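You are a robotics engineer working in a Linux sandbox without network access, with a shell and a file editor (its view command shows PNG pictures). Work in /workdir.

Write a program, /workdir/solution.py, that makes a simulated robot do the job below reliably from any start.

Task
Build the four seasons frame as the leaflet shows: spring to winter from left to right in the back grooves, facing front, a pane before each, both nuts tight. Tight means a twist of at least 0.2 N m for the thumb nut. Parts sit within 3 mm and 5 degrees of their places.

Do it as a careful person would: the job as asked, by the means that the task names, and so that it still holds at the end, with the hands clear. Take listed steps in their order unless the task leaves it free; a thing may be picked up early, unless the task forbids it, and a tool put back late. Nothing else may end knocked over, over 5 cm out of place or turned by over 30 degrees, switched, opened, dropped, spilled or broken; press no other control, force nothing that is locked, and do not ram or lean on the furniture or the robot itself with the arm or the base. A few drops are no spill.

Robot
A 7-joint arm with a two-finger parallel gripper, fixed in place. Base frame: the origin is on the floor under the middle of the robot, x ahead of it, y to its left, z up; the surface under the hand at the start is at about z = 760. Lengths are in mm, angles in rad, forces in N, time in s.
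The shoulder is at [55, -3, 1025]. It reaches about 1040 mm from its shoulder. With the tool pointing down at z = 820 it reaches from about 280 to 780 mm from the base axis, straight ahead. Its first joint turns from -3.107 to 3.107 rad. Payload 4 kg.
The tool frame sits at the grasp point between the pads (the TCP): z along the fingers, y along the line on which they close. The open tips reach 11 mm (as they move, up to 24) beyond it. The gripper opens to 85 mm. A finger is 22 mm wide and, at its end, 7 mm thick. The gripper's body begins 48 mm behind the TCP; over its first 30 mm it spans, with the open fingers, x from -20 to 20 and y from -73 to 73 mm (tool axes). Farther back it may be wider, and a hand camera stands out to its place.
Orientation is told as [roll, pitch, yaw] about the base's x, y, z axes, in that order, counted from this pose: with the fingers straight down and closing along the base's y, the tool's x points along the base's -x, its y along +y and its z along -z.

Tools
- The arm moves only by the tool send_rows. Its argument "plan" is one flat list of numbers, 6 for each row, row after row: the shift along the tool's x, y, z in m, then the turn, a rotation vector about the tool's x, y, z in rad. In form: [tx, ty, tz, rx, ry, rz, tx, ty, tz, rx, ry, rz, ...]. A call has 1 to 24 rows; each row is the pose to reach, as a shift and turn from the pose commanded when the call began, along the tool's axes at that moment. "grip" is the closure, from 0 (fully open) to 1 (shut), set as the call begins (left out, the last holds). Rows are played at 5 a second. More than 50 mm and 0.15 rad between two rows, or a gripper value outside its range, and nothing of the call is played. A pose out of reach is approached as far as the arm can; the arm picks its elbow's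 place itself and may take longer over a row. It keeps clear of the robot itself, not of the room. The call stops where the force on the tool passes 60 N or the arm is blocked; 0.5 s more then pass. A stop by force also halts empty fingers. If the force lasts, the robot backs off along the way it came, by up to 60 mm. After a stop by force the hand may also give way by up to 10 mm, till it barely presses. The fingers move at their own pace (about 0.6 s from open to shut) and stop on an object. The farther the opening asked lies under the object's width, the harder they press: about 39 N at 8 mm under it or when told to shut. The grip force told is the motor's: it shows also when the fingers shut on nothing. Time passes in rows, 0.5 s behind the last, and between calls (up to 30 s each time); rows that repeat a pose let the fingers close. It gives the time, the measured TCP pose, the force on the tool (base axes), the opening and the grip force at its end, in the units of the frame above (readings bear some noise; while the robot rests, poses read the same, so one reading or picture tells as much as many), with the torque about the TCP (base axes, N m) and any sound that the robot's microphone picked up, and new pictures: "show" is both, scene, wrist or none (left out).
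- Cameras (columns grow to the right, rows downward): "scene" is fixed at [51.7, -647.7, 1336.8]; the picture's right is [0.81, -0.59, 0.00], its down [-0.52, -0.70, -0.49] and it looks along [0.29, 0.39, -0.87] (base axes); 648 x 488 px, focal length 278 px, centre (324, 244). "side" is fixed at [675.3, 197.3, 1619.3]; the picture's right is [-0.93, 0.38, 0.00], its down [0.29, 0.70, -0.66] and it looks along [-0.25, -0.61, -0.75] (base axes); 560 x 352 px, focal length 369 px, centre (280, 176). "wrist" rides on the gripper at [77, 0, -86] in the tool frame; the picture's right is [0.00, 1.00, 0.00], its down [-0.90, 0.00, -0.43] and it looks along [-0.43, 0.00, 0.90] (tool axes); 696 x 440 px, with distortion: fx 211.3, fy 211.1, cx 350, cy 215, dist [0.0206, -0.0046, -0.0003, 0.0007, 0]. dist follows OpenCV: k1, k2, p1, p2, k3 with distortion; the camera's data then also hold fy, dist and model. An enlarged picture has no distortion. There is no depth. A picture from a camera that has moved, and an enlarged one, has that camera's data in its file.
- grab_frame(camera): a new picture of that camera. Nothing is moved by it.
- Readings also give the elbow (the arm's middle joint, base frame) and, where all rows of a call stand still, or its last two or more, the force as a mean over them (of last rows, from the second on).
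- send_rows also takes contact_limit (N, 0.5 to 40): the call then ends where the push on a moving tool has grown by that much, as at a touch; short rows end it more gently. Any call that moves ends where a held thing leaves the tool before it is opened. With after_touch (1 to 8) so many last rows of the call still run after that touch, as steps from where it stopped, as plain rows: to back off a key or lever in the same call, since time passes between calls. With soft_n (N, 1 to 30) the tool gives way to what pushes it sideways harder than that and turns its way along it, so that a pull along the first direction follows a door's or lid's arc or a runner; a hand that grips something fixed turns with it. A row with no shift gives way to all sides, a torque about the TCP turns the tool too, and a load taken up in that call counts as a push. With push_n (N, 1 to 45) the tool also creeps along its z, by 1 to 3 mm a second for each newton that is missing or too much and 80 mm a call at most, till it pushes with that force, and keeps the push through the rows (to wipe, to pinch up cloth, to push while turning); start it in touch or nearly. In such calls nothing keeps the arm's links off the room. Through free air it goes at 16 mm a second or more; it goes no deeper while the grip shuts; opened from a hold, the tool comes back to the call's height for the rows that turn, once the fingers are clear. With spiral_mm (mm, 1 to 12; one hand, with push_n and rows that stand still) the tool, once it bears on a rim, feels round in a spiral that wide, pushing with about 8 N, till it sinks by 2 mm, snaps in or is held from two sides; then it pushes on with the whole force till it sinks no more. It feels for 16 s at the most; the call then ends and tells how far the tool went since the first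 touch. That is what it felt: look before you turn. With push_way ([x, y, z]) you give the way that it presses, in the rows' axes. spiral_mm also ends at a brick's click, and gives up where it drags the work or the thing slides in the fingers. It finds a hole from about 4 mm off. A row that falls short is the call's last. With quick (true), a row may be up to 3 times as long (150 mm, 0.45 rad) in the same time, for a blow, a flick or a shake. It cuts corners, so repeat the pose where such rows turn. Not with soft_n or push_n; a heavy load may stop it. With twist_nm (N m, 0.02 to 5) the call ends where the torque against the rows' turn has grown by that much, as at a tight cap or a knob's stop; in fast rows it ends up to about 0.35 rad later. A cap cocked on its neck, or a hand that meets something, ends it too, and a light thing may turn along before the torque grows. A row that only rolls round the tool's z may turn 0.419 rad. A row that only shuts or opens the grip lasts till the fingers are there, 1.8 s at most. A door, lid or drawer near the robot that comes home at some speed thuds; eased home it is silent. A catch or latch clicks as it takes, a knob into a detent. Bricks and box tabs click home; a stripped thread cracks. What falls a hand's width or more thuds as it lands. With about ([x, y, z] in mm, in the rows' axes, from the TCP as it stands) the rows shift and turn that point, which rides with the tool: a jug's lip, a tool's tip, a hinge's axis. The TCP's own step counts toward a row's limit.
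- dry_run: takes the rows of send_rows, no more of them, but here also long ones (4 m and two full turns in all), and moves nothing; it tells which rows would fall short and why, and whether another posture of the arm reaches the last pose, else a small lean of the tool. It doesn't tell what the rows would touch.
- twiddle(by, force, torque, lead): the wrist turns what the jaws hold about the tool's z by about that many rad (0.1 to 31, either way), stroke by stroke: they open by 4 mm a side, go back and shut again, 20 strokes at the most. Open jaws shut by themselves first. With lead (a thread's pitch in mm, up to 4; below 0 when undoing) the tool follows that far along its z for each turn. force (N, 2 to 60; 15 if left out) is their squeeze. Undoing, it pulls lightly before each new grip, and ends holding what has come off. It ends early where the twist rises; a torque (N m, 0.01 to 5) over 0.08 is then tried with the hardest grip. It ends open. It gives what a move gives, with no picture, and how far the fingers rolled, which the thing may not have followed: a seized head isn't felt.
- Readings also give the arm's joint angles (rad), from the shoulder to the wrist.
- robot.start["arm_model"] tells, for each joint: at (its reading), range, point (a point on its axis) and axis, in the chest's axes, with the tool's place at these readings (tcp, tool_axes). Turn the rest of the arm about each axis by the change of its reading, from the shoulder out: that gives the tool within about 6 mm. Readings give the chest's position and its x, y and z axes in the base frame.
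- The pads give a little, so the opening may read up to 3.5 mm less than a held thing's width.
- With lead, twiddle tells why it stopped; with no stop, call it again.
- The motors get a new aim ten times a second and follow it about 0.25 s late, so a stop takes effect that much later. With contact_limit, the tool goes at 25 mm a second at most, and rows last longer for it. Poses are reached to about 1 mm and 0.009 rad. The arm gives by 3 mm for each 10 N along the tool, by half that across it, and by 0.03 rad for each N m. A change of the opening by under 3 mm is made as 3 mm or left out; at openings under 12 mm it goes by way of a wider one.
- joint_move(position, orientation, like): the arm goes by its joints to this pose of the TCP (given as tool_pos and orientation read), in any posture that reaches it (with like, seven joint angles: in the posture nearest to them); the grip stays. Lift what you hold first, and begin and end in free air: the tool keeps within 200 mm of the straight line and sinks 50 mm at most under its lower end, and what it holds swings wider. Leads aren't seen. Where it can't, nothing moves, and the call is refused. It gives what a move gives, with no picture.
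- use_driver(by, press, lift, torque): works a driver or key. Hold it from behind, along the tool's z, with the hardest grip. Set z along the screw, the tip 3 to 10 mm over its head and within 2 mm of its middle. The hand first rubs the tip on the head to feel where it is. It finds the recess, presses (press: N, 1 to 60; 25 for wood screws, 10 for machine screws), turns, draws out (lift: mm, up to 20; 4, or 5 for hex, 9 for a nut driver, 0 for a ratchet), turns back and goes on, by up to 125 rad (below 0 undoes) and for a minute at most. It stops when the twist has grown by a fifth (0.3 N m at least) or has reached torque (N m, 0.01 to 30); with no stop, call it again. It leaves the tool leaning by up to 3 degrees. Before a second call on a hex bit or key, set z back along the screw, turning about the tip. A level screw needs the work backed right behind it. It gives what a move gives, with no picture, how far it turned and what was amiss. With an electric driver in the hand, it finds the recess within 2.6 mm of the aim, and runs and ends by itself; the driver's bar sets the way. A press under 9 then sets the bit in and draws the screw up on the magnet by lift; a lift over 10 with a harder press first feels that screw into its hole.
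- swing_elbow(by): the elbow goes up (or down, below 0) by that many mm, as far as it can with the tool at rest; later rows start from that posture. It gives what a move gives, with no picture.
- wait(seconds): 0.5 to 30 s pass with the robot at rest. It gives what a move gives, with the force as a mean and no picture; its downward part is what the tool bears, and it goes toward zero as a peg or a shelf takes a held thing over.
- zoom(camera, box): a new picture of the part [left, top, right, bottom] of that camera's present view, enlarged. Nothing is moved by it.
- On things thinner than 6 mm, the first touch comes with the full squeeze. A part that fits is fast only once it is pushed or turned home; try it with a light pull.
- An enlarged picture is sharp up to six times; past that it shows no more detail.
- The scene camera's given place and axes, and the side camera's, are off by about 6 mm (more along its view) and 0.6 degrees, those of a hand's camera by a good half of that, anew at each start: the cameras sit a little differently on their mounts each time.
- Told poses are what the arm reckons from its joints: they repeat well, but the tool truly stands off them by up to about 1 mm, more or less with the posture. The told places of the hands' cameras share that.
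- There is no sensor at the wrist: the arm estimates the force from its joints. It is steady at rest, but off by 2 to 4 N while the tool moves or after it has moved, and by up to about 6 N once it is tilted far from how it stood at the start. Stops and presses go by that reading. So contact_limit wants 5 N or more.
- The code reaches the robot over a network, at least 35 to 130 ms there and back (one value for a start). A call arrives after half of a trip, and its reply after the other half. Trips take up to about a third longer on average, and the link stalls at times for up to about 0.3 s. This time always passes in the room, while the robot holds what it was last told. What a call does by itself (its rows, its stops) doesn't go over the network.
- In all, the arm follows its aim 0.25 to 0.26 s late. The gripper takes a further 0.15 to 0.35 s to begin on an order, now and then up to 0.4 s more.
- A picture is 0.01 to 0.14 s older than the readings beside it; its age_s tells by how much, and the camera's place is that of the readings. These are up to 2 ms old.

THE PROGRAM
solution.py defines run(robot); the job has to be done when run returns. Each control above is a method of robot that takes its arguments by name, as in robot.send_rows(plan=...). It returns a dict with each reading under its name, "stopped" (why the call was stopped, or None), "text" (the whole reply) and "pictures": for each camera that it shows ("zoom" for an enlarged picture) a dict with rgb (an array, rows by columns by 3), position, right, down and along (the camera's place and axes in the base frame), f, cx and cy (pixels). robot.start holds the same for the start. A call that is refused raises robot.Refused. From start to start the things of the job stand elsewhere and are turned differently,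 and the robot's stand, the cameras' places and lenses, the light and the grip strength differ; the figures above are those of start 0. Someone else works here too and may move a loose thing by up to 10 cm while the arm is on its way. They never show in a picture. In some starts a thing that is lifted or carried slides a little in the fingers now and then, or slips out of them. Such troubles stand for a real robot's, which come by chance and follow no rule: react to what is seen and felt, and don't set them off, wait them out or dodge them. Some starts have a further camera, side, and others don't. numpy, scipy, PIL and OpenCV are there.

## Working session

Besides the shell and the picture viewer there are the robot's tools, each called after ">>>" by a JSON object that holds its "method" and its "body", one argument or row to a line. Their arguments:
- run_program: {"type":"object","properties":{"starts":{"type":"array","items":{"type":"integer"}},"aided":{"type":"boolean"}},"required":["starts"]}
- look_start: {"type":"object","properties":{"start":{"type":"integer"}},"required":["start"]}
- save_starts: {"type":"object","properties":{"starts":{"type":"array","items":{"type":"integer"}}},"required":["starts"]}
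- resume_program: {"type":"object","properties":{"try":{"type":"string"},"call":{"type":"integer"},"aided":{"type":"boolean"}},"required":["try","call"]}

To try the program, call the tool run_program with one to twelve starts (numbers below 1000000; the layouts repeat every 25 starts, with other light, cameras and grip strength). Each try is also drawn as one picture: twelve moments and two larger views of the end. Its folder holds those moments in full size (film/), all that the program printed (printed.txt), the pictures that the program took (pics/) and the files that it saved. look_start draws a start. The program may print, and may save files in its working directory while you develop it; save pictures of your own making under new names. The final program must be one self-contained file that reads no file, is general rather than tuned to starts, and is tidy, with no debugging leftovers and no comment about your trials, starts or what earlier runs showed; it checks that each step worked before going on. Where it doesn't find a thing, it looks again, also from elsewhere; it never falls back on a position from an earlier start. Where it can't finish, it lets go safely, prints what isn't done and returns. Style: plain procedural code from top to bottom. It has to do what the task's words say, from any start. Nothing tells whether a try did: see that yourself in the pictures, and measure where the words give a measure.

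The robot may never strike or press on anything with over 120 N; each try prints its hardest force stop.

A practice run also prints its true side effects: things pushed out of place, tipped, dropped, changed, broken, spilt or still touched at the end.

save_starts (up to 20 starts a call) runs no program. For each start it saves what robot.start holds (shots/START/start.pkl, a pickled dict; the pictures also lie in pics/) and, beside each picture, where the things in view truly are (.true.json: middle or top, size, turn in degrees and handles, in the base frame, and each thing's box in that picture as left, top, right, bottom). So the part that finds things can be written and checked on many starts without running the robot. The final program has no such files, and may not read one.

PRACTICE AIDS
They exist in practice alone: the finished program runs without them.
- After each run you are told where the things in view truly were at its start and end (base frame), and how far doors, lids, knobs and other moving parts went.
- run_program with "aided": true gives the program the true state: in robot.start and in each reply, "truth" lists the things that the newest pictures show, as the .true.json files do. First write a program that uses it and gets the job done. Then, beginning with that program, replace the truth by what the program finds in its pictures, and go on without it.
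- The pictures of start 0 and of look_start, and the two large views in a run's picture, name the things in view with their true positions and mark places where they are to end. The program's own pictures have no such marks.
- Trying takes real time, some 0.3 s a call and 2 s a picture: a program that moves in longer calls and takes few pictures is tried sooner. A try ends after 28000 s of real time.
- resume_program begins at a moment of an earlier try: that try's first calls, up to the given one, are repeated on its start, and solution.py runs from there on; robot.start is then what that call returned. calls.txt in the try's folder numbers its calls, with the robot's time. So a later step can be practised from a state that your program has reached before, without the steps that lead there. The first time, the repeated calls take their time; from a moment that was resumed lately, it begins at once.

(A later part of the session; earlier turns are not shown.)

>>> {"method": "run_program", "body": {
  "starts": [0,12,13,19,6,1],
  "aided": true
}}

```text
start 0: the program ran to its end; ended at 985 s after 422 calls; force stops 0; side effects: none; picture: runs/016_start0/film.png
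truly, at the start (base frame, mm): frame post middle [259.0, -594.0, 821.0], turned -126.0 degrees; frame post middle [315.0, -634.0, 821.0], turned -126.0 degrees; frame post middle [370.0, -674.0, 821.0], turned -126.0 degrees; spring picture middle [655.0, -279.0, 811.0], turned -137.0 degrees; clear pane middle [636.0, -117.0, 811.0], turned -137.0 degrees; summer picture middle [565.0, -182.0, 811.0], turned -137.0 degrees; clear pane middle [680.0, -165.0, 811.0], turned -137.0 degrees; autumn picture middle [699.0, -327.0, 811.0], turned -137.0 degrees; clear pane middle [725.0, -214.0, 811.0], turned -137.0 degrees; winter picture middle [610.0, -230.0, 811.0], turned -137.0 degrees; clear pane middle [770.0, -262.0, 811.0], turned -137.0 degrees; top rail middle [219.0, -701.0, 781.0], turned -36.0 degrees; thumb nut middle [234.0, -513.0, 771.0], turned -8.0 degrees; thumb nut middle [203.0, -580.0, 774.0], turned 97.0 degrees; frame post board middle [252.0, -656.0, 772.0], turned -126.0 degrees; frame base middle [470.0, -435.0, 824.0], turned -135.0 degrees
truly, at the end (base frame, mm): frame post middle [425.0, -479.0, 817.0], turned -134.0 degrees; frame post middle [470.0, -435.0, 817.0], turned -135.0 degrees; frame post middle [515.0, -390.0, 817.0], turned -136.0 degrees; spring picture middle [541.0, -370.0, 823.0], turned -134.0 degrees; clear pane middle [399.0, -499.0, 823.0], turned -135.0 degrees; summer picture middle [496.0, -415.0, 823.0], turned -136.0 degrees; clear pane middle [444.0, -453.0, 823.0], turned -135.0 degrees; autumn picture middle [451.0, -460.0, 823.0], turned -135.0 degrees; clear pane middle [489.0, -409.0, 823.0], turned -136.0 degrees; winter picture middle [406.0, -505.0, 823.0], turned -136.0 degrees; clear pane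 middle [534.0, -364.0, 823.0], turned -134.0 degrees; top rail middle [470.0, -434.0, 873.0], turned -135.0 degrees; thumb nut middle [379.0, -525.0, 884.0], turned 158.0 degrees; thumb nut middle [561.0, -344.0, 884.0], turned 15.0 degrees; frame base middle [470.0, -435.0, 824.0], turned -135.0 degrees; picture board middle [668.0, -222.0, 772.0], turned -137.0 degrees
0.4 14.9] yaw 0.0 lean 179.8 d [ 0.2 -0.4  0.  -0.   0.2  0. ]
  fit092 sight_base q=0.63 n=36 [ 470.6 -434.5  779.1] yaw -134.9 lean 0.1 d [-0.2  0.5 -0.1 -0.1 -0.  -0.1]
  aligned t=740 [-0.4  0.4 17.   0.2  0.2 -0.1] F [ 0.5 -1.  -0.9] w 25.2
  [743 s, call 390] stopped in row 8: the force on the tool changed by as much as was asked; the commanded pose now lies on the row's line, as far along as the 
  touched t=744 [ 0.   0.4 12.2  0.2  0.2 -0.1] F [-1.1 -1.   1.7] w 25.2
  fit093 build_nut q=0.65 n=78 [ 0.1  0.5 14.8] yaw 0.0 lean 179.9 d [ 0.3 -0.1  0.1  0.  -0.1  0. ]
  fit094 sight_base q=0.62 n=37 [ 470.6 -434.4  779. ] yaw -134.9 lean 0.1 d [-0.  -0.  -0.1 -0.1 -0.  -0.1]
  aligned t=747 [-0.1  0.5 18.7 -0.1 -0.4 -0. ] F [-0.4 -2.3 -1.2] w 25.2
  [749 s, call 396] stopped in row 9: the force on the tool changed by as much as was asked; the commanded pose now lies on the row's line, as far along as the 
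  [752 s, call 398] stopped in row 5: the force on the tool changed by as much as was asked; the commanded pose now lies on the row's line, as far along as the 
  touched t=753 [ 0.2 -0.1  9.7  0.1 -0.2 -0.2] F [-4.  -2.1  1.3] w 25.2
  [785 s, call 400] fingers rolled: 6.004
  [785 s, call 400] strokes: 3
  fit095 nut_height q=0.63 n=82 [ 561.5 -343.5  896.2] yaw -134.9 lean 0.0 d [ 0.2  0.2  3.2  0.   0.  -0. ]
  # nut height 9.223961447961187 None
  [850 s, call 405] fingers rolled: 14.312
  [850 s, call 405] strokes: 6
  fit096 nut_height q=0.60 n=85 [ 561.5 -342.4  893.6] yaw -134.9 lean 0.0 d [-0.7 -0.6  0.6 -0.  -0.   0. ]
  # nut height 6.642608181522064 None
  [914 s, call 410] fingers rolled: 12.566
  [914 s, call 410] strokes: 5
  fit097 nut_height q=0.60 n=84 [ 561.4 -342.5  891.8] yaw -134.9 lean 0.0 d [-0.5 -0.6 -1.2 -0.  -0.   0. ]
  # nut height 4.761481771669537 None
  [965 s, call 415] fingers rolled: 5.114
  [965 s, call 415] strokes: 5
  [965 s, call 415] stopped: the twist at the wrist rose to the torque asked for
  fit098 nut_height q=0.61 n=84 [ 562.1 -343.7  891.2] yaw -134.9 lean 0.0 d [-0.2  0.7 -1.9  0.   0.   0. ]
  # nut height 4.148893200777707 the twist at the wrist rose to the torque asked for
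  [984 s, call 420] fingers rolled: 0.995
  [984 s, call 420] strokes: 2
  fit099 check_seated q=0.69 n=81 [ 561.5 -343.7  891.5] yaw -134.9 lean 0.1 d [0.3 0.3 1.5 0.  0.1 0.1]
  # seated [0.321 0.263 1.521 0.    0.002 0.001] ('thumb nut', array([0.9, 0.1, 0.5]), 15.0, 0)
== checkpoint call 422 t 985.2 bbbbbbbbbbbbbb
ALL DONE

start 12: the program ran to its end; ended at 42 s after 27 calls; force stops 0; side effects: frame post2 is still touched; picture: runs/016_start12/film.png
truly, at the start (base frame, mm): frame post middle [255.0, -630.0, 821.0], turned -139.0 degrees; frame post middle [300.0, -681.0, 821.0], turned -139.0 degrees; frame post middle [345.0, -732.0, 821.0], turned -139.0 degrees; spring picture middle [602.0, -319.0, 811.0], turned -141.0 degrees; clear pane middle [593.0, -156.0, 811.0], turned -141.0 degrees; summer picture middle [519.0, -217.0, 811.0], turned -141.0 degrees; clear pane middle [635.0, -207.0, 811.0], turned -141.0 degrees; autumn picture middle [644.0, -370.0, 811.0], turned -141.0 degrees; clear pane middle [677.0, -258.0, 811.0], turned -141.0 degrees; winter picture middle [560.0, -268.0, 811.0], turned -141.0 degrees; clear pane middle [718.0, -310.0, 811.0], turned -141.0 degrees; top rail middle [192.0, -726.0, 781.0], turned -49.0 degrees; thumb nut middle [250.0, -529.0, 766.0], turned 140.0 degrees; thumb nut middle [210.0, -606.0, 774.0], turned 28.0 degrees; frame base middle [435.0, -470.0, 824.0], turned -135.0 degrees; frame post board middle [233.0, -689.0, 772.0], turned -139.0 degrees
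truly, at the end (base frame, mm): frame post middle [254.0, -630.0, 821.0], turned -139.0 degrees; frame post middle [299.0, -681.0, 821.0], turned -139.0 degrees; frame post middle [344.0, -735.0, 822.0], turned -139.0 degrees; spring picture middle [602.0, -319.0, 811.0], turned -141.0 degrees; clear pane middle [593.0, -156.0, 811.0], turned -141.0 degrees; summer picture middle [519.0, -217.0, 811.0], turned -141.0 degrees; clear pane middle [635.0, -207.0, 811.0], turned -141.0 degrees; autumn picture middle [644.0, -370.0, 811.0], turned -141.0 degrees; clear pane middle [677.0, -258.0, 811.0], turned -141.0 degrees; winter picture middle [560.0, -268.0, 811.0], turned -141.0 degrees; clear pane middle [718.0, -310.0, 811.0], turned -141.0 degrees; top rail middle [192.0, -725.0, 781.0], turned -49.0 degrees; thumb nut middle [250.0, -529.0, 766.0], turned 140.0 degrees; thumb nut middle [210.0, -605.0, 774.0], turned 28.0 degrees; frame post board middle [233.0, -689.0, 772.0], turned -139.0 degrees; frame base middle [435.0, -470.0, 824.0], turned -135.0 degrees
  fit001 find_assembly q=0.61 n=144 [ 435.9 -467.4  772.3] yaw 45.2 lean 0.1 d [ 0.5 -3.2 -7.7 -0.1 -0.1  1.2]
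  fit002 find_assembly q=0.61 n=144 [ 435.9 -467.4  772.3] yaw -134.8 lean 0.1 d [-0.5  3.2 -7.7  0.1  0.1  1.2]
  fit003 find_assembly q=0.15 n=268 [ 237.6 -683.2  762.7] yaw 41.5 lean 0.2 d [-3.7 -2.  -5.3  0.1  0.2 -0.5]
  fit004 find_assembly q=0.49 n=235 [ 235.5 -686.1  760.1] yaw -138.5 lean 0.3 d [ 7.2  2.8 -7.9 -0.   0.3 -0.5]
  fit005 find_assembly q=0.51 n=227 [ 618.4 -258.7  761. ] yaw 39.3 lean 0.3 d [ 6.6 -1.9 -7.  -0.3  0.1 -0.7]
  fit006 find_assembly q=0.54 n=228 [ 619.3 -260.2  761.3] yaw -140.7 lean 0.1 d [-6.4  3.5 -6.7  0.1 -0.1 -0.7]
  fit007 calibrate q=0.66 n=152 [ 432.9 -465.7  774.1] yaw -134.9 lean 0.2 d [ 0.9 -3.4  1.8  0.2  0.2 -0.1]
  fit008 calibrate q=0.58 n=81 [ 430.3 -472.4  774.1] yaw -134.9 lean 0.2 d [ 7.5 -0.5  1.8 -0.1 -0.1 -0.1]
  fit009 calibrate q=0.62 n=163 [ 431.5 -464.6  776.4] yaw -135.0 lean 0.4 d [ 1.1 -5.1  4.1  0.3  0.2 -0.2]
  fit010 calibrate q=0.67 n=80 [ 440.1 -467.7  774.1] yaw -134.9 lean 0.3 d [-2.8  3.1  1.8  0.3 -0.  -0.1]
  fit011 calibrate q=0.58 n=90 [ 440.4 -472.2  773.7] yaw -134.8 lean 0.3 d [ 0.2  6.5  1.5  0.2 -0.2 -0. ]
  fit012 calibrate q=0.63 n=86 [ 438.7 -469.4  772.9] yaw -134.8 lean 0.2 d [-0.5  3.4  0.6  0.2  0.  -0. ]
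  fit013 calibrate q=0.62 n=93 [ 441.  -466.5  775.8] yaw -135.0 lean 0.3 d [-4.2  2.9  3.5  0.3 -0.  -0.2]
  # calib [ 0.3091 -2.7064 -7.6337 -0.002   0.0035  0.0028] [ 435.3546281  -470.38650957  779.9611888 ] -134.97249573997217
== checkpoint call 20 t 32.6 ssssssssssssss
  fit014 sight_stored q=0.66 n=137 [ 234.2 -689.5  767.4] yaw -138.6 lean 0.1 d [ 3.2  1.7  7.3 -0.1 -0.1 -0.2]
  fit015 sight_stored q=0.69 n=96 [ 345.8 -732.8  769.3] yaw -138.6 lean 0.1 d [-0.1  0.2  0.1  0.1  0.   0. ]
  [40 s, call 24] out of reach, approached as far as the arm can: row 5 (row 5: joint 4 at its end (1 is at the shoulder); short by 11.0 mm and 0.0 rad)
  gripped t=42 [-40.  -14.9  98.2 172.8   0.1  49.4] F [-0.25  1.08  2.31] w 0.0
SETBACK at call 25 the fingers missed the post ['guarded', 'run', 'build', 'build_post', 'take']

start 13: the program ran to its end; ended at 455 s after 324 calls; force stops 0; side effects: none; picture: runs/016_start13/film.png
truly, at the start (base frame, mm): frame post middle [255.0, -639.0, 821.0], turned -127.0 degrees; frame post middle [310.0, -680.0, 821.0], turned -127.0 degrees; frame post middle [364.0, -721.0, 821.0], turned -127.0 degrees; spring picture middle [611.0, -327.0, 811.0], turned -137.0 degrees; clear pane middle [592.0, -165.0, 811.0], turned -137.0 degrees; summer picture middle [521.0, -231.0, 811.0], turned -137.0 degrees; clear pane middle [637.0, -214.0, 811.0], turned -137.0 degrees; autumn picture middle [656.0, -376.0, 811.0], turned -137.0 degrees; clear pane middle [681.0, -262.0, 811.0], turned -137.0 degrees; winter picture middle [566.0, -279.0, 811.0], turned -137.0 degrees; clear pane middle [726.0, -310.0, 811.0], turned -137.0 degrees; top rail middle [213.0, -744.0, 781.0], turned -37.0 degrees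; thumb nut middle [202.0, -580.0, 774.0], turned -127.0 degrees; thumb nut middle [183.0, -619.0, 774.0], turned 32.0 degrees; frame post board middle [246.0, -701.0, 772.0], turned -127.0 degrees
truly, at the end (base frame, mm): frame post middle [390.0, -515.0, 817.0], turned -135.0 degrees; frame post middle [434.0, -471.0, 817.0], turned -135.0 degrees; frame post middle [479.0, -426.0, 817.0], turned -135.0 degrees; spring picture middle [505.0, -406.0, 823.0], turned -135.0 degrees; clear pane middle [364.0, -534.0, 823.0], turned -134.0 degrees; summer picture middle [461.0, -451.0, 823.0], turned -135.0 degrees; clear pane middle [409.0, -490.0, 823.0], turned -135.0 degrees; autumn picture middle [416.0, -496.0, 823.0], turned -136.0 degrees; clear pane middle [453.0, -445.0, 823.0], turned -135.0 degrees; winter picture middle [371.0, -541.0, 823.0], turned -135.0 degrees; clear pane middle [498.0, -400.0, 823.0], turned -135.0 degrees; top rail middle [435.0, -470.0, 873.0], turned -135.0 degrees; thumb nut middle [202.0, -580.0, 774.0], turned -127.0 degrees; thumb nut middle [189.0, -697.0, 774.0], turned 27.0 degrees; frame post board middle [246.0, -701.0, 772.0], turned -127.0 degrees; frame base middle [434.0, -470.0, 824.0], turned -135.0 degrees
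.4  -7.3  -0.1  -0.3  -0. ] F [-1.6  0.2 -2.2] w 2.9
  home t=404 [ 0.5 -0.5 19.  -0.1 -0.4 -0. ] F [-0.6 -1.8 -0.1] w 2.9
  fit069 check_seated q=0.78 n=23 [ 498.3 -399.9  778.8] yaw -134.9 lean 0.1 d [-0.2  0.1 -0.8 -0.1 -0.1 -0.1]
  # seated [-0.173  0.117 -0.782 -0.001 -0.001 -0.001] ('clear pane', array([ 0.1, -0. ,  0.4]), -135.0, 0)
== checkpoint call 290 t 407.6 bbbbbbbbbbbsss
  fit070 sight_stored q=0.51 n=106 [ 245.7 -701.   766.3] yaw -127.3 lean 0.0 d [-0.  -0.1 -0.6  0.   0.  -0. ]
  fit071 sight_stored q=0.39 n=58 [ 212.2 -744.6  774.2] yaw -37.3 lean 0.2 d [-0.3  0.  -0.1  0.2  0.  -0. ]
  gripped t=417 [ -35.3   -0.1   10.7 -176.9   -0.2  -31. ] F [-0.83 -1.85  0.04] w 28.0
  fit072 build_rail q=0.65 n=34 [-33.8  -0.2  11.2] yaw 0.2 lean 160.2 d [ 1.6  0.2  0.  -0.  -0.1 -0.2]
  # truth ('top rail', array([-0.9, -0.4,  1.9]), -135.0, 0)
  fit073 sight_base q=0.59 n=19 [ 434.6 -470.2  779.5] yaw -134.9 lean 0.0 d [-0.5 -0.3 -0.   0.   0.  -0.1]
  aligned t=426 [ -0.    0.1 110.8  -0.2   0.1   0.1] F [-2.7  0.8  0.2] w 28.0
  home t=430 [ 0.1  0.3 86.9 -0.2 -0.   0.1] F [-3.   0.3  4.6] w 28.0
  fit074 check_seated q=0.49 n=55 [ 436.  -471.6  863.9] yaw -134.8 lean 0.1 d [-0.   1.9 -3.7 -0.1  0.1  0.1]
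  # seated [-0.     1.933 -3.662 -0.002  0.001  0.001] ('top rail', array([-0.4,  0.1,  0.5]), -135.0, 0)
== checkpoint call 305 t 432.8 bbbbbbbbbbbbss
  # spots [([181.0, -618.0], 1.13), ([414.0, -515.0], 0.38), ([66.0, -738.0], 0.32), ([198.0, -579.0], 0.23), ([237.0, -564.0], 0.17)]
  fit075 match_nut 0.1s True q=0.63 n=49 [ 183.1 -619.4  784. ] yaw 0.0 lean 0.1 d [ 2.  -1.2 11.   0.1  0.1  0. ]
  fit076 match_nut 0.1s True q=0.62 n=96 [ 182.9 -619.3  781.5] yaw 0.0 lean 0.1 d [-0.2  0.1  4.   0.1  0.   0. ]
  fit077 take_nut q=0.03 n=82 [ 183.  -618.3  781.6] yaw 0.0 lean 0.1 d [ 0.1  1.1  0.1  0.  -0.   0. ]
  # spots [([188.0, -698.0], 0.87), ([412.0, -515.0], 0.4), ([65.0, -738.0], 0.31), ([196.0, -579.0], 0.24), ([238.0, -564.0], 0.19)]
  fit078 match_nut 0.1s True q=0.60 n=49 [ 189.2 -697.   782.8] yaw -0.0 lean 0.1 d [ 0.9  1.   9.8 -0.1  0.   0. ]
  fit079 match_nut 0.1s True q=0.58 n=96 [ 189.1 -697.5  780.7] yaw -0.0 lean 0.1 d [-0.1 -0.5  4.4  0.1 -0.   0. ]
  [455 s, call 322] out of reach, approached as far as the arm can: row 3 (row 3: joint 4 at its end (1 is at the shoulder); short by 5.0 mm and 0.0 rad)
SETBACK at call 322 the arm did not reach its pose ['guarded', 'run', 'build', 'build_nut', 'take_nut', 'travel', 'glide']

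start 19: the program ran to its end; ended at 987 s after 404 calls; force stops 0; side effects: none; picture: runs/016_start19/film.png
truly, at the start (base frame, mm): frame post middle [315.0, -580.0, 821.0], turned -124.0 degrees; frame post middle [372.0, -618.0, 821.0], turned -124.0 degrees; frame post middle [428.0, -656.0, 821.0], turned -124.0 degrees; spring picture middle [670.0, -248.0, 811.0], turned -139.0 degrees; clear pane middle [655.0, -86.0, 811.0], turned -139.0 degrees; summer picture middle [583.0, -149.0, 811.0], turned -139.0 degrees; clear pane middle [699.0, -135.0, 811.0], turned -139.0 degrees; autumn picture middle [713.0, -298.0, 811.0], turned -139.0 degrees; clear pane middle [742.0, -185.0, 811.0], turned -139.0 degrees; winter picture middle [626.0, -199.0, 811.0], turned -139.0 degrees; clear pane middle [785.0, -235.0, 811.0], turned -139.0 degrees; top rail middle [279.0, -688.0, 781.0], turned -34.0 degrees; thumb nut middle [266.0, -429.0, 766.0], turned 68.0 degrees; thumb nut middle [224.0, -576.0, 774.0], turned -124.0 degrees; picture board middle [685.0, -193.0, 772.0], turned -139.0 degrees
truly, at the end (base frame, mm): frame post middle [461.0, -445.0, 817.0], turned -135.0 degrees; frame post middle [505.0, -400.0, 817.0], turned -134.0 degrees; frame post middle [550.0, -355.0, 817.0], turned -135.0 degrees; spring picture middle [576.0, -335.0, 823.0], turned -135.0 degrees; clear pane middle [434.0, -464.0, 823.0], turned -135.0 degrees; summer picture middle [531.0, -381.0, 823.0], turned -135.0 degrees; clear pane middle [480.0, -419.0, 823.0], turned -135.0 degrees; autumn picture middle [487.0, -425.0, 823.0], turned -135.0 degrees; clear pane middle [524.0, -374.0, 823.0], turned -135.0 degrees; winter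 picture middle [442.0, -471.0, 823.0], turned -135.0 degrees; clear pane middle [569.0, -329.0, 823.0], turned -135.0 degrees; top rail middle [506.0, -399.0, 873.0], turned -135.0 degrees; thumb nut middle [597.0, -308.0, 884.0], turned -28.0 degrees; thumb nut middle [414.0, -491.0, 884.0], turned 153.0 degrees; frame base middle [506.0, -400.0, 824.0], turned -135.0 degrees; picture board middle [685.0, -192.0, 772.0], turned -139.0 degrees
78.7] yaw -134.9 lean 0.1 d [-0.7  0.8 -0.1 -0.1 -0.  -0.1]
  aligned t=729 [-0.2 -0.2 16.4 -0.1 -0.   0.4] F [-1.2  0.1 -2. ] w 25.6
  [732 s, call 368] stopped in row 9: the force on the tool changed by as much as was asked; the commanded pose now lies on the row's line, as far along as the 
  touched t=733 [ 0.8 -0.2 10.4 -0.1 -0.1  0.3] F [-0.8  0.5  2.5] w 25.6
  [764 s, call 370] fingers rolled: 6.004
  [764 s, call 370] strokes: 3
  fit090 nut_height q=0.65 n=82 [ 596.3 -308.4  896. ] yaw -134.9 lean 0.1 d [ 0.7  0.2  3.3  0.   0.  -0. ]
  # nut height 9.30932169864252 None
  [828 s, call 375] fingers rolled: 14.137
  [828 s, call 375] strokes: 6
  fit091 nut_height q=0.66 n=82 [ 596.  -307.8  893.8] yaw -134.9 lean 0.0 d [ 0.5 -0.4  1.2 -0.  -0.   0. ]
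  # nut height 7.156696342820851 None
  [904 s, call 380] fingers rolled: 15.708
  [904 s, call 380] strokes: 6
  fit092 nut_height q=0.65 n=80 [ 595.8 -307.9  891.4] yaw -134.9 lean 0.0 d [ 0.6 -0.5 -1.3  0.  -0.   0. ]
  # nut height 4.694187781906635 None
  [935 s, call 385] fingers rolled: 2.548
  [935 s, call 385] strokes: 3
  [935 s, call 385] stopped: the twist at the wrist rose to the torque asked for
  fit093 nut_height q=0.61 n=85 [ 596.4 -308.4  891.1] yaw -134.9 lean 0.0 d [ 0.6  0.3 -1.6  0.   0.   0. ]
  # nut height 4.418918879165403 the twist at the wrist rose to the torque asked for
  [952 s, call 392] fingers rolled: 0.017
  [952 s, call 392] strokes: 2
  [952 s, call 392] stopped: the twist at the wrist rose to the torque asked for
  fit094 nut_height q=0.65 n=84 [ 596.4 -308.3  891. ] yaw -134.9 lean 0.1 d [ 0.5  0.2 -1.6  0.1  0.  -0. ]
  # nut height 4.351357417390432 the twist at the wrist rose to the torque asked for
  [968 s, call 397] fingers rolled: 0.017
  [968 s, call 397] strokes: 2
  [968 s, call 397] stopped: the twist at the wrist rose to the torque asked for
  fit095 nut_height q=0.65 n=84 [ 596.3 -308.4  890.8] yaw -134.9 lean 0.0 d [ 0.6  0.2 -1.8  0.   0.   0. ]
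  # nut height 4.168668708283576 the twist at the wrist rose to the torque asked for
  [986 s, call 402] fingers rolled: 0.628
  [986 s, call 402] strokes: 2
  [986 s, call 402] stopped: the twist at the wrist rose to the torque asked for
  fit096 check_seated q=0.66 n=84 [ 596.1 -308.2  891. ] yaw -134.6 lean 0.0 d [ 0.6 -0.1  1.4  0.   0.   0.3]
  # seated [ 0.644 -0.093  1.361  0.     0.     0.005] ('thumb nut', array([-0.1,  0.4,  0.8]), -28.0, 0)
== checkpoint call 404 t 987.1 bbbbbbbbbbbbbb
ALL DONE

start 6: the program ran to its end; ended at 939 s after 408 calls; force stops 0; side effects: none; picture: runs/016_start6/film.png
truly, at the start (base frame, mm): frame post middle [273.0, -546.0, 821.0], turned -133.0 degrees; frame post middle [323.0, -593.0, 821.0], turned -133.0 degrees; frame post middle [372.0, -639.0, 821.0], turned -133.0 degrees; spring picture middle [631.0, -265.0, 811.0], turned -132.0 degrees; clear pane middle [598.0, -105.0, 811.0], turned -132.0 degrees; summer picture middle [533.0, -176.0, 811.0], turned -132.0 degrees; clear pane middle [647.0, -149.0, 811.0], turned -132.0 degrees; autumn picture middle [679.0, -309.0, 811.0], turned -132.0 degrees; clear pane middle [696.0, -194.0, 811.0], turned -132.0 degrees; winter picture middle [582.0, -220.0, 811.0], turned -132.0 degrees; clear pane middle [744.0, -238.0, 811.0], turned -132.0 degrees; top rail middle [219.0, -646.0, 781.0], turned -43.0 degrees; thumb nut middle [240.0, -444.0, 772.0], turned 150.0 degrees; thumb nut middle [169.0, -512.0, 774.0], turned -167.0 degrees; picture board middle [640.0, -208.0, 772.0], turned -132.0 degrees; frame base middle [435.0, -400.0, 824.0], turned -135.0 degrees
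truly, at the end (base frame, mm): frame post middle [388.0, -445.0, 817.0], turned -135.0 degrees; frame post middle [434.0, -400.0, 817.0], turned -135.0 degrees; frame post middle [478.0, -355.0, 817.0], turned -134.0 degrees; spring picture middle [504.0, -336.0, 823.0], turned -134.0 degrees; clear pane middle [363.0, -464.0, 823.0], turned -135.0 degrees; summer picture middle [459.0, -380.0, 823.0], turned -135.0 degrees; clear pane middle [407.0, -419.0, 823.0], turned -136.0 degrees; autumn picture middle [414.0, -426.0, 823.0], turned -136.0 degrees; clear pane middle [453.0, -374.0, 823.0], turned -135.0 degrees; winter picture middle [370.0, -471.0, 823.0], turned -135.0 degrees; clear pane middle [497.0, -330.0, 823.0], turned -135.0 degrees; top rail middle [434.0, -400.0, 873.0], turned -135.0 degrees; thumb nut middle [524.0, -309.0, 884.0], turned -29.0 degrees; thumb nut middle [342.0, -491.0, 884.0], turned 109.0 degrees; frame base middle [433.0, -400.0, 824.0], turned -135.0 degrees; picture board middle [639.0, -208.0, 772.0], turned -132.0 degrees
 -0.3  0.5  0.2 -0.2  0. ]
  gripped t=692 [  3.3   0.5  18.7 132.8  49.9  74.2] F [-0.01  1.98  0.01] w 25.7
  # spots [([224.0, -563.0], 1.0), ([407.0, -456.0], 0.4), ([80.0, -642.0], 0.28), ([354.0, -482.0], 0.14)]
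  fit088 match_nut 0.0s True q=0.68 n=50 [ 223.9 -562.7  784.1] yaw -0.0 lean 0.1 d [ 0.1  0.3 11.1  0.1 -0.  -0. ]
  fit089 match_nut 0.1s True q=0.60 n=96 [ 224.  -562.9  780.5] yaw 0.0 lean 0.2 d [ 0.1 -0.3  2.9  0.2  0.   0. ]
  fit090 take_nut q=0.64 n=85 [ 224.1 -563.4  780.8] yaw 0.0 lean 0.3 d [ 0.1 -0.4  0.3  0.1  0.  -0. ]
  gripped t=715 [  -0.4   -0.3   15.5 -149.   100.9   -0.3] F [-0.31  1.81  0.48] w 25.7
  fit091 build_nut q=0.62 n=81 [ 0.2  0.6 15.4] yaw -0.0 lean 179.9 d [ 0.5 -0.6  0.1  0.   0.1 -0. ]
  fit092 sight_base q=0.60 n=37 [ 432.5 -399.9  778.9] yaw -134.9 lean 0.0 d [ 1.1 -0.3 -0.1 -0.  -0.  -0. ]
  aligned t=720 [-0.3  0.1 17.1  0.   0.2  0. ] F [-0.2 -0.3 -0.6] w 25.7
  [722 s, call 382] stopped in row 6: the force on the tool changed by as much as was asked; the commanded pose now lies on the row's line, as far along as the 
  touched t=723 [ 0.  -0.2  9.5  0.   0.2  0. ] F [-2.7  2.4  3.8] w 25.7
  [755 s, call 384] fingers rolled: 6.004
  [755 s, call 384] strokes: 4
  fit093 nut_height q=0.63 n=82 [ 523.8 -309.3  895.8] yaw -134.9 lean 0.1 d [0.1 0.6 2.9 0.  0.1 0. ]
  # nut height 8.908660872674204 None
  [820 s, call 389] fingers rolled: 14.486
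  [820 s, call 389] strokes: 6
  fit094 nut_height q=0.64 n=85 [ 523.5 -308.4  893.6] yaw -134.9 lean 0.0 d [-0.4 -0.2  0.7  0.   0.   0. ]
  # nut height 6.700660247254518 None
  [896 s, call 394] fingers rolled: 15.533
  [896 s, call 394] strokes: 6
  fit095 nut_height q=0.64 n=84 [ 523.5 -308.6  891. ] yaw -134.9 lean 0.0 d [-0.3 -0.  -1.9 -0.   0.  -0. ]
  # nut height 4.085017456509149 None
  [926 s, call 401] fingers rolled: 1.379
  [926 s, call 401] strokes: 3
  [926 s, call 401] stopped: the twist at the wrist rose to the torque asked for
  fit096 nut_height q=0.63 n=84 [ 523.3 -309.3  890.5] yaw -134.9 lean 0.0 d [ 0.4  0.3 -2.4 -0.  -0.   0. ]
  # nut height 3.6128482892451075 the twist at the wrist rose to the torque asked for
  [937 s, call 406] fingers rolled: 0.995
  [937 s, call 406] strokes: 1
  fit097 check_seated q=0.67 n=84 [ 523.3 -308.9  890.9] yaw -134.7 lean 0.2 d [0.1 0.  1.  0.  0.1 0.2]
  # seated [0.126 0.011 0.972 0.001 0.003 0.003] ('thumb nut', array([-0.3,  0.5,  0.6]), -29.0, 0)
== checkpoint call 408 t 938.5 bbbbbbbbbbbbbb
ALL DONE

start 1: the program ran to its end; ended at 938 s after 388 calls; force stops 0; side effects: none; picture: runs/016_start1/film.png
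truly, at the start (base frame, mm): frame post middle [156.0, -629.0, 821.0], turned -129.0 degrees; frame post middle [209.0, -671.0, 821.0], turned -129.0 degrees; frame post middle [262.0, -714.0, 821.0], turned -129.0 degrees; spring picture middle [563.0, -344.0, 811.0], turned -136.0 degrees; clear pane middle [542.0, -182.0, 811.0], turned -136.0 degrees; summer picture middle [472.0, -249.0, 811.0], turned -136.0 degrees; clear pane middle [587.0, -230.0, 811.0], turned -136.0 degrees; autumn picture middle [609.0, -392.0, 811.0], turned -136.0 degrees; clear pane middle [633.0, -278.0, 811.0], turned -136.0 degrees; winter picture middle [518.0, -296.0, 811.0], turned -136.0 degrees; clear pane middle [678.0, -326.0, 811.0], turned -136.0 degrees; top rail middle [111.0, -733.0, 781.0], turned -39.0 degrees; thumb nut middle [105.0, -568.0, 774.0], turned -129.0 degrees; thumb nut middle [66.0, -617.0, 774.0], turned -129.0 degrees; frame post board middle [145.0, -690.0, 772.0], turned -129.0 degrees; frame base middle [364.0, -470.0, 824.0], turned -135.0 degrees
truly, at the end (base frame, mm): frame post middle [319.0, -515.0, 817.0], turned -135.0 degrees; frame post middle [364.0, -471.0, 817.0], turned -135.0 degrees; frame post middle [409.0, -426.0, 817.0], turned -135.0 degrees; spring picture middle [435.0, -407.0, 823.0], turned -134.0 degrees; clear pane middle [293.0, -534.0, 823.0], turned -137.0 degrees; summer picture middle [389.0, -452.0, 823.0], turned -135.0 degrees; clear pane middle [338.0, -489.0, 823.0], turned -136.0 degrees; autumn picture middle [345.0, -496.0, 823.0], turned -136.0 degrees; clear pane middle [382.0, -445.0, 823.0], turned -135.0 degrees; winter picture middle [300.0, -540.0, 823.0], turned -137.0 degrees; clear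 pane middle [428.0, -401.0, 823.0], turned -135.0 degrees; top rail middle [365.0, -470.0, 873.0], turned -135.0 degrees; thumb nut middle [455.0, -380.0, 884.0], turned -156.0 degrees; thumb nut middle [272.0, -561.0, 884.0], turned 172.0 degrees; frame base middle [364.0, -470.0, 824.0], turned -135.0 degrees; picture board middle [576.0, -288.0, 772.0], turned -136.0 degrees
), ([104.0, -564.0], 0.26), ([359.0, -519.0], 0.21), ([286.0, -554.0], 0.14), ([142.0, -555.0], 0.12)]
  fit085 match_nut 0.6s False q=0.01 n=49 [ -32.4 -730.7  773. ] yaw 0.0 lean 0.0 d [-0. -0.  0. -0. -0.  0.]
  fit086 match_nut 0.0s True q=0.73 n=49 [ 105.2 -570.2  783.9] yaw -0.0 lean 0.1 d [ 1.1 -6.  10.9  0.1 -0.   0. ]
  fit087 match_nut 1.1s True q=0.55 n=97 [ 105.1 -568.8  779.8] yaw -0.0 lean 0.1 d [-0.1  1.3  2.4  0.1 -0.  -0. ]
  fit088 take_nut q=0.58 n=84 [ 104.7 -568.9  780.3] yaw -0.0 lean 0.3 d [-0.4 -0.1  0.5  0.1 -0.2  0. ]
  gripped t=703 [  0.3  -0.1  14.9 -90.3 155.3  -0.1] F [ 1.45  0.22 -0.01] w 25.2
  fit089 build_nut q=0.61 n=84 [ 0.4 -0.  14.7] yaw -0.0 lean 179.7 d [0.2 0.  0.2 0.2 0.2 0. ]
  fit090 sight_base q=0.48 n=37 [ 364.7 -470.9  778.3] yaw -135.1 lean 0.1 d [ 0.9  0.1 -0.1 -0.1 -0.  -0. ]
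  aligned t=709 [ 0.3  0.  16.5 -0.1  0.3 -0.2] F [3.2 0.2 1.9] w 25.2
  [711 s, call 363] stopped in row 10: the force on the tool changed by as much as was asked; the commanded pose now lies on the row's line, as far along as the
  touched t=712 [ 0.2 -0.2  9.9 -0.   0.3 -0.3] F [ 1.8 -0.5  4.9] w 25.2
  [744 s, call 365] fingers rolled: 6.004
  [744 s, call 365] strokes: 4
  fit091 nut_height q=0.67 n=82 [ 455.4 -380.4  895.2] yaw -135.1 lean 0.0 d [ 0.6 -0.2  2.9  0.   0.   0. ]
  # nut height 8.897881846518658 None
  [810 s, call 370] fingers rolled: 14.661
  [810 s, call 370] strokes: 6
  fit092 nut_height q=0.66 n=82 [ 455.3 -379.8  892.9] yaw -135.1 lean 0.0 d [ 0.2 -0.7  0.5 -0.   0.   0. ]
  # nut height 6.532551569991256 None
  [885 s, call 375] fingers rolled: 15.708
  [885 s, call 375] strokes: 6
  fit093 nut_height q=0.66 n=81 [ 454.8 -379.8  890.3] yaw -135.1 lean 0.0 d [ 0.5 -1.  -2.1 -0.  -0.  -0. ]
  # nut height 3.942198860257008 None
  [925 s, call 380] fingers rolled: 2.025
  [925 s, call 380] strokes: 4
  [925 s, call 380] stopped: the twist at the wrist rose to the torque asked for
  fit094 nut_height q=0.60 n=82 [ 455.5 -380.4  890.4] yaw -135.1 lean 0.0 d [ 0.5 -0.1 -1.9 -0.   0.  -0. ]
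  # nut height 4.109765376807104 the twist at the wrist rose to the torque asked for
  [937 s, call 386] fingers rolled: 0.995
  [937 s, call 386] strokes: 1
  fit095 check_seated q=0.59 n=82 [ 455.2 -380.4  890.4] yaw -135.4 lean 0.2 d [ 0.7 -0.3  1.1 -0.1  0.1 -0.3]
  # seated [ 0.699 -0.307  1.078 -0.002  0.002 -0.005] ('thumb nut', array([ 0.6, -0.7,  1.2]), -156.0, 0)
== checkpoint call 388 t 937.8 bbbbbbbbbbbbbb
ALL DONE
```

```bash
cd /workdir
cat > dev/scan.py <<'EOF'
import sys,glob,re,os
import numpy as np
for d in sorted(glob.glob('/workdir/runs/%s_*'%sys.argv[1])):
    f=d+'/log.txt' if os.path.exists(d+'/log.txt') else d+'/printed.txt'
    L=open(f).read().split('\n')
    q={}
    for l in L:
        m=re.match(r'\s+fit\d+ (\w+) q=([\d.]+) n=(\d+)',l)
        if m and m[1] not in('find_assembly',): q.setdefault(m[1],[]).append(float(m[2]))
    touch=[float(l.split()[2]) for l in L if l.startswith('  # touch')]
    print('==',os.path.basename(d),[l for l in L if 'checkpoint' in l][-1:] , 'DONE' if 'ALL DONE' in L else '')
    print('   minq',{k:min(v) for k,v in q.items()})
    print('   touch',touch,'aligned',sum('aligned' in l for l in L))
    for l in L:
        if re.search(r'SETBACK|Traceback|Error|out of reach|blocked|left|sound|thud|^ *!',l) or ('stopped' in l and 'as much as was asked' not in l and 'twist' not in l): print('  ',l[:200])
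EOF
python3 dev/scan.py 016; grep -h "gripped" runs/016_start{13,19}/printed.txt | cut -c1-80
```

```text
== 016_start0 ['== checkpoint call 422 t 985.2 bbbbbbbbbbbbbb'] DONE
   minq {'calibrate': 0.64, 'sight_stored': 0.46, 'measure_held': 0.47, 'sight_base': 0.51, 'check_seated': 0.68, 'read_seasons': 0.62, 'build_rail': 0.69, 'take_nut': 0.67, 'build_nut': 0.6, 'nut_height': 0.6}
   touch [0.99, 0.78, 0.63, 0.48, 0.32, 0.96, 0.25, 0.45, 0.7, 0.64, 1.3] aligned 15
== 016_start1 ['== checkpoint call 388 t 937.8 bbbbbbbbbbbbbb'] DONE
   minq {'calibrate': 0.64, 'sight_stored': 0.43, 'measure_held': 0.4, 'sight_base': 0.48, 'check_seated': 0.52, 'read_seasons': 0.6, 'build_rail': 0.66, 'take_nut': 0.58, 'build_nut': 0.61, 'nut_height': 0.6}
   touch [0.63, 0.55, 0.58, 0.66, -0.18, 0.88, 0.63, 0.37, 0.42, 0.79, 1.38] aligned 14
== 016_start12 ['== checkpoint call 20 t 32.6 ssssssssssssss'] 
   minq {'calibrate': 0.58, 'sight_stored': 0.66}
   touch [] aligned 0
     [40 s, call 24] out of reach, approached as far as the arm can: row 5 (row 5: joint 4 at its end (1 is at the shoulder); short by 11.0 mm and 0.0 rad)
   SETBACK at call 25 the fingers missed the post ['guarded', 'run', 'build', 'build_post', 'take']
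== 016_start13 ['== checkpoint call 305 t 432.8 bbbbbbbbbbbbss'] 
   minq {'calibrate': 0.63, 'sight_stored': 0.39, 'measure_held': 0.42, 'sight_base': 0.49, 'check_seated': 0.49, 'read_seasons': 0.58, 'build_rail': 0.65, 'take_nut': 0.03}
   touch [0.94, 0.56, 0.37, 0.42, 0.22, 0.87, 0.12, 0.62, 1.09, 1.28, 1.69] aligned 12
     [455 s, call 322] out of reach, approached as far as the arm can: row 3 (row 3: joint 4 at its end (1 is at the shoulder); short by 5.0 mm and 0.0 rad)
   SETBACK at call 322 the arm did not reach its pose ['guarded', 'run', 'build', 'build_nut', 'take_nut', 'travel', 'glide']
== 016_start19 ['== checkpoint call 404 t 987.1 bbbbbbbbbbbbbb'] DONE
   minq {'calibrate': 0.64, 'sight_stored': 0.54, 'measure_held': 0.42, 'sight_base': 0.46, 'check_seated': 0.63, 'read_seasons': 0.61, 'build_rail': 0.74, 'take_nut': 0.63, 'build_nut': 0.62, 'nut_height': 0.61}
   touch [0.13, 0.23, 0.17, 0.12, 0.41, 1.39, 0.14, 0.32, 0.11, 0.38, 1.54] aligned 14
== 016_start6 ['== checkpoint call 408 t 938.5 bbbbbbbbbbbbbb'] DONE
   minq {'calibrate': 0.63, 'sight_stored': 0.36, 'measure_held': 0.44, 'sight_base': 0.47, 'check_seated': 0.0, 'read_seasons': 0.6, 'build_rail': 0.66, 'take_nut': 0.64, 'build_nut': 0.58, 'nut_height': 0.61}
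   touch [0.78, 0.77, 1.12, 0.53, 0.58, 0.6, 0.39, 0.69, 0.81, 0.87, 1.27] aligned 14
  gripped t=40 [ -38.    -0.2   85.2 -173.1   -0.2  -49.4] F [-0.83  1.57  1.  ]
  gripped t=73 [ -11.6    0.3   92.1 -179.3   -0.2  -15.4] F [-1.71 -0.16  1.5 ]
  gripped t=106 [  0.2  -0.1  92.1 180.   -0.1  -0.1] F [ 0.   -0.46  1.67] w 24
  gripped t=141 [  -0.3    0.1   95.9 -179.9    0.3   -0.3] F [-1.57 -1.42  1.35
  gripped t=174 [   0.1   -0.2   96.6 -179.9    0.6   -0.1] F [-2.42 -1.2   0.8 
  gripped t=208 [ 12.3   0.4  96.6 179.1   0.4 -15.7] F [-0.32 -2.14  1.54] w 2.
  gripped t=241 [  -0.2    0.5   96.3 -180.     0.1   -0. ] F [-0.71 -1.01  0.08
  gripped t=277 [  -0.2   -0.6   96.2 -179.7    0.4    0.3] F [-1.08 -0.8   0.67
  gripped t=312 [  -0.2    0.2   97.4 -180.    -0.1    0.2] F [-0.89 -1.17  1.25
  gripped t=346 [  -0.5    0.3   96.1 -180.    -0.2   -0.1] F [-0.87  0.56 -0.79
  gripped t=382 [ 29.8   0.2  92.2 176.   -0.2 -37.6] F [-1.22 -1.36 -0.89] w 2.
  gripped t=417 [ -35.3   -0.1   10.7 -176.9   -0.2  -31. ] F [-0.83 -1.85  0.04
  gripped t=43 [-28.1   0.7  88.6 176.1   0.1  37.2] F [-1.42  0.25  0.71] w 24.
  gripped t=80 [   0.8    0.3   92.6 -179.9    0.2    0.3] F [-1.25  0.11 -0.49]
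  gripped t=116 [ -0.2   0.4  91.8 179.8   0.2   0.2] F [-1.17  0.76 -0.33] w 24
  gripped t=154 [   0.5    0.    96.2 -180.    -0.3    0.3] F [-0.51  0.99 -0.7 
  gripped t=189 [  -0.5   -0.8   96.  -179.6   -0.3   -0.3] F [-1.58  1.69  0.2 
  gripped t=224 [ 13.3  -0.1  96.2 179.3  -0.3 -16. ] F [-2.15  1.07 -0.74] w 2.
  gripped t=262 [  0.8  -0.2  96.3 180.   -0.1  -0. ] F [-1.66  0.08 -1.03] w 2.
  gripped t=300 [   0.1   -0.2   96.5 -180.    -0.    -0. ] F [-2.34  1.5   0.25
  gripped t=337 [  -0.1   -0.6   95.6 -180.    -0.3    0.2] F [-1.56  2.7  -0.14
  gripped t=372 [   4.9    0.1   96.5 -179.8    0.1    6.5] F [-2.27  0.56  0.92
  gripped t=409 [ 30.4  -0.2  93.1 176.    0.4 -37.7] F [-2.58  1.3  -1.19] w 2.
  gripped t=447 [ -37.     0.4   16.2 -179.3    0.4  -15.9] F [-3.04 -0.14  0.51
  gripped t=479 [  -0.5    0.    15.6 -148.2  102.1   -0.4] F [-1.81  0.33  0.31
  gripped t=723 [   0.2    0.3   15.  -157.2   87.5   -0. ] F [-0.88 -0.03 -1.78
```

```bash
cd /workdir && grep -h -A1 "check_seated" runs/016_start6/printed.txt | cut -c1-150 | grep -v "^--" | head -28; grep -h "home" runs/016_start*/printed.txt | awk '{$1="";$2="";print}' | cut -c1-50 | sort | uniq | wc -l; grep -h "# seated" runs/016_start*/printed.txt | grep -E "pane|picture" | sed 's/.*seated \[//; s/\].*//' | awk '{print $3}' | sort -n | tr '\n' ' '
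```

```text
  fit018 check_seated q=0.75 n=67 [ 478.1 -354.6  765. ] yaw -135.1 lean 0.1 d [ 0.1 -0.8 -0.3  0.1 -0.  -0. ]
  # seated [ 0.097 -0.836 -0.274  0.001 -0.001 -0.   ] ('frame post', array([-1. , -0.6,  0.7]), -135.0, 0)
  fit023 check_seated q=0.74 n=73 [ 433.1 -399.4  764.9] yaw -135.0 lean 0.1 d [ 0.1 -0.3 -0.4  0.1  0.1 -0. ]
  # seated [ 0.078 -0.264 -0.434  0.001  0.001 -0.   ] ('frame post', array([-0.9,  0.1,  0.7]), -135.0, 0)
  fit028 check_seated q=0.75 n=73 [ 388.1 -444.   764.7] yaw -135.2 lean 0.0 d [ 0.1 -0.7 -0.5  0.   0.  -0.2]
  # seated [ 0.058 -0.701 -0.454  0.001  0.    -0.004] ('frame post', array([-0.6, -0. ,  0.9]), -135.0, 0)
  fit034 check_seated q=0.87 n=14 [ 503.8 -335.1  778.4] yaw -134.8 lean 0.1 d [ 0.  -0.1 -0.7  0.1 -0.1  0.1]
  # seated [ 0.001 -0.128 -0.7    0.001 -0.001  0.002] ('spring picture', array([ 0.5, -0.8,  0.9]), -135.0, 0)
  fit039 check_seated q=0.87 n=14 [ 459.1 -380.1  778.1] yaw -135.1 lean 0.1 d [-0.  -0.1 -0.8  0.1  0.1 -0.1]
  # seated [-0.001 -0.149 -0.819  0.001  0.001 -0.002] ('summer picture', array([-1.4, -0.3,  1.1]), -135.0, 0)
  fit044 check_seated q=0.81 n=34 [ 414.6 -425.   778.7] yaw -135.2 lean 0.1 d [-0.   0.  -0.3 -0.   0.1 -0.1]
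  # seated [-0.036  0.02  -0.27  -0.     0.001 -0.003] ('autumn picture', array([-0.3,  0.4,  1.1]), -135.0, 0)
  fit049 check_seated q=0.83 n=43 [ 370.1 -470.5  778.6] yaw -134.9 lean 0.3 d [-0.1  1.  -0.3  0.3 -0.1  0. ]
  # seated [-0.124  0.979 -0.305  0.006 -0.002  0.001] ('winter picture', array([-1.1,  1.3,  1.1]), -135.0, 0)
  fit054 check_seated q=0.73 n=41 [ 362.9 -462.5  780. ] yaw -135.1 lean 0.4 d [-0.6 -0.4  1.   0.4 -0.1 -0.3]
  # seated [-0.565 -0.369  1.017  0.007 -0.001 -0.005] ('clear pane', array([-1. ,  0.7,  1. ]), -135.0, 0)
  fit059 check_seated q=0.59 n=25 [ 406.7 -418.8  778.3] yaw -134.8 lean 0.1 d [ 0.8 -0.1 -0.6  0.1  0.   0. ]
  # seated [ 0.791 -0.092 -0.598  0.001  0.001  0.001] ('clear pane', array([0.7, 0.3, 1.1]), -135.0, 0)
  fit064 check_seated q=0.66 n=50 [ 451.3 -374.   780.2] yaw -135.0 lean 0.4 d [ 0.8 -0.3  1.2  0.4 -0.1  0.1]
  # seated [ 0.818 -0.287  1.197  0.007 -0.002  0.002] ('clear pane', array([-1.1,  0.2,  1. ]), -135.0, 0)
  fit069 check_seated q=0.00 n=0 [ 497.4 -328.6  778.9] yaw -135.0 lean 0.0 d [-0.  0.  0.  0.  0. -0.]
  # seated [-0.  0.  0.  0.  0. -0.] ('clear pane', array([0.6, 0. , 1.1]), -135.0, 0)
  fit074 check_seated q=0.57 n=48 [ 434.5 -400.2  862.9] yaw -135.1 lean 0.2 d [-0.   1.7 -4.  -0.1  0.1 -0.1]
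  # seated [-0.005  1.72  -4.013 -0.002  0.003 -0.002] ('top rail', array([-0.5,  0.5,  1.1]), -135.0, 0)
  fit084 check_seated q=0.62 n=78 [ 342.1 -490.8  890.8] yaw -134.6 lean 0.2 d [ 0.5 -0.1  0.8 -0.  -0.2  0.4]
  # seated [ 0.547 -0.111  0.752 -0.001 -0.004  0.006] ('thumb nut', array([0.1, 0.7, 0.5]), 109.0, 0)
  fit097 check_seated q=0.67 n=84 [ 523.3 -308.9  890.9] yaw -134.7 lean 0.2 d [0.1 0.  1.  0.  0.1 0.2]
  # seated [0.126 0.011 0.972 0.001 0.003 0.003] ('thumb nut', array([-0.3,  0.5,  0.6]), -29.0, 0)
60
-1.22 -0.968 -0.819 -0.782 -0.718 -0.7 -0.683 -0.679 -0.664 -0.65 -0.598 -0.522 -0.369 -0.368 -0.348 -0.305 -0.271 -0.27 -0.228 -0.203 -0.15 0. 0.022 0.045 0.051 0.06 0.117 0.26 0.291 0.405 0.555 0.632 0.676 0.687 0.957 1.017 1.197 1.338 1.358 1.516 
```

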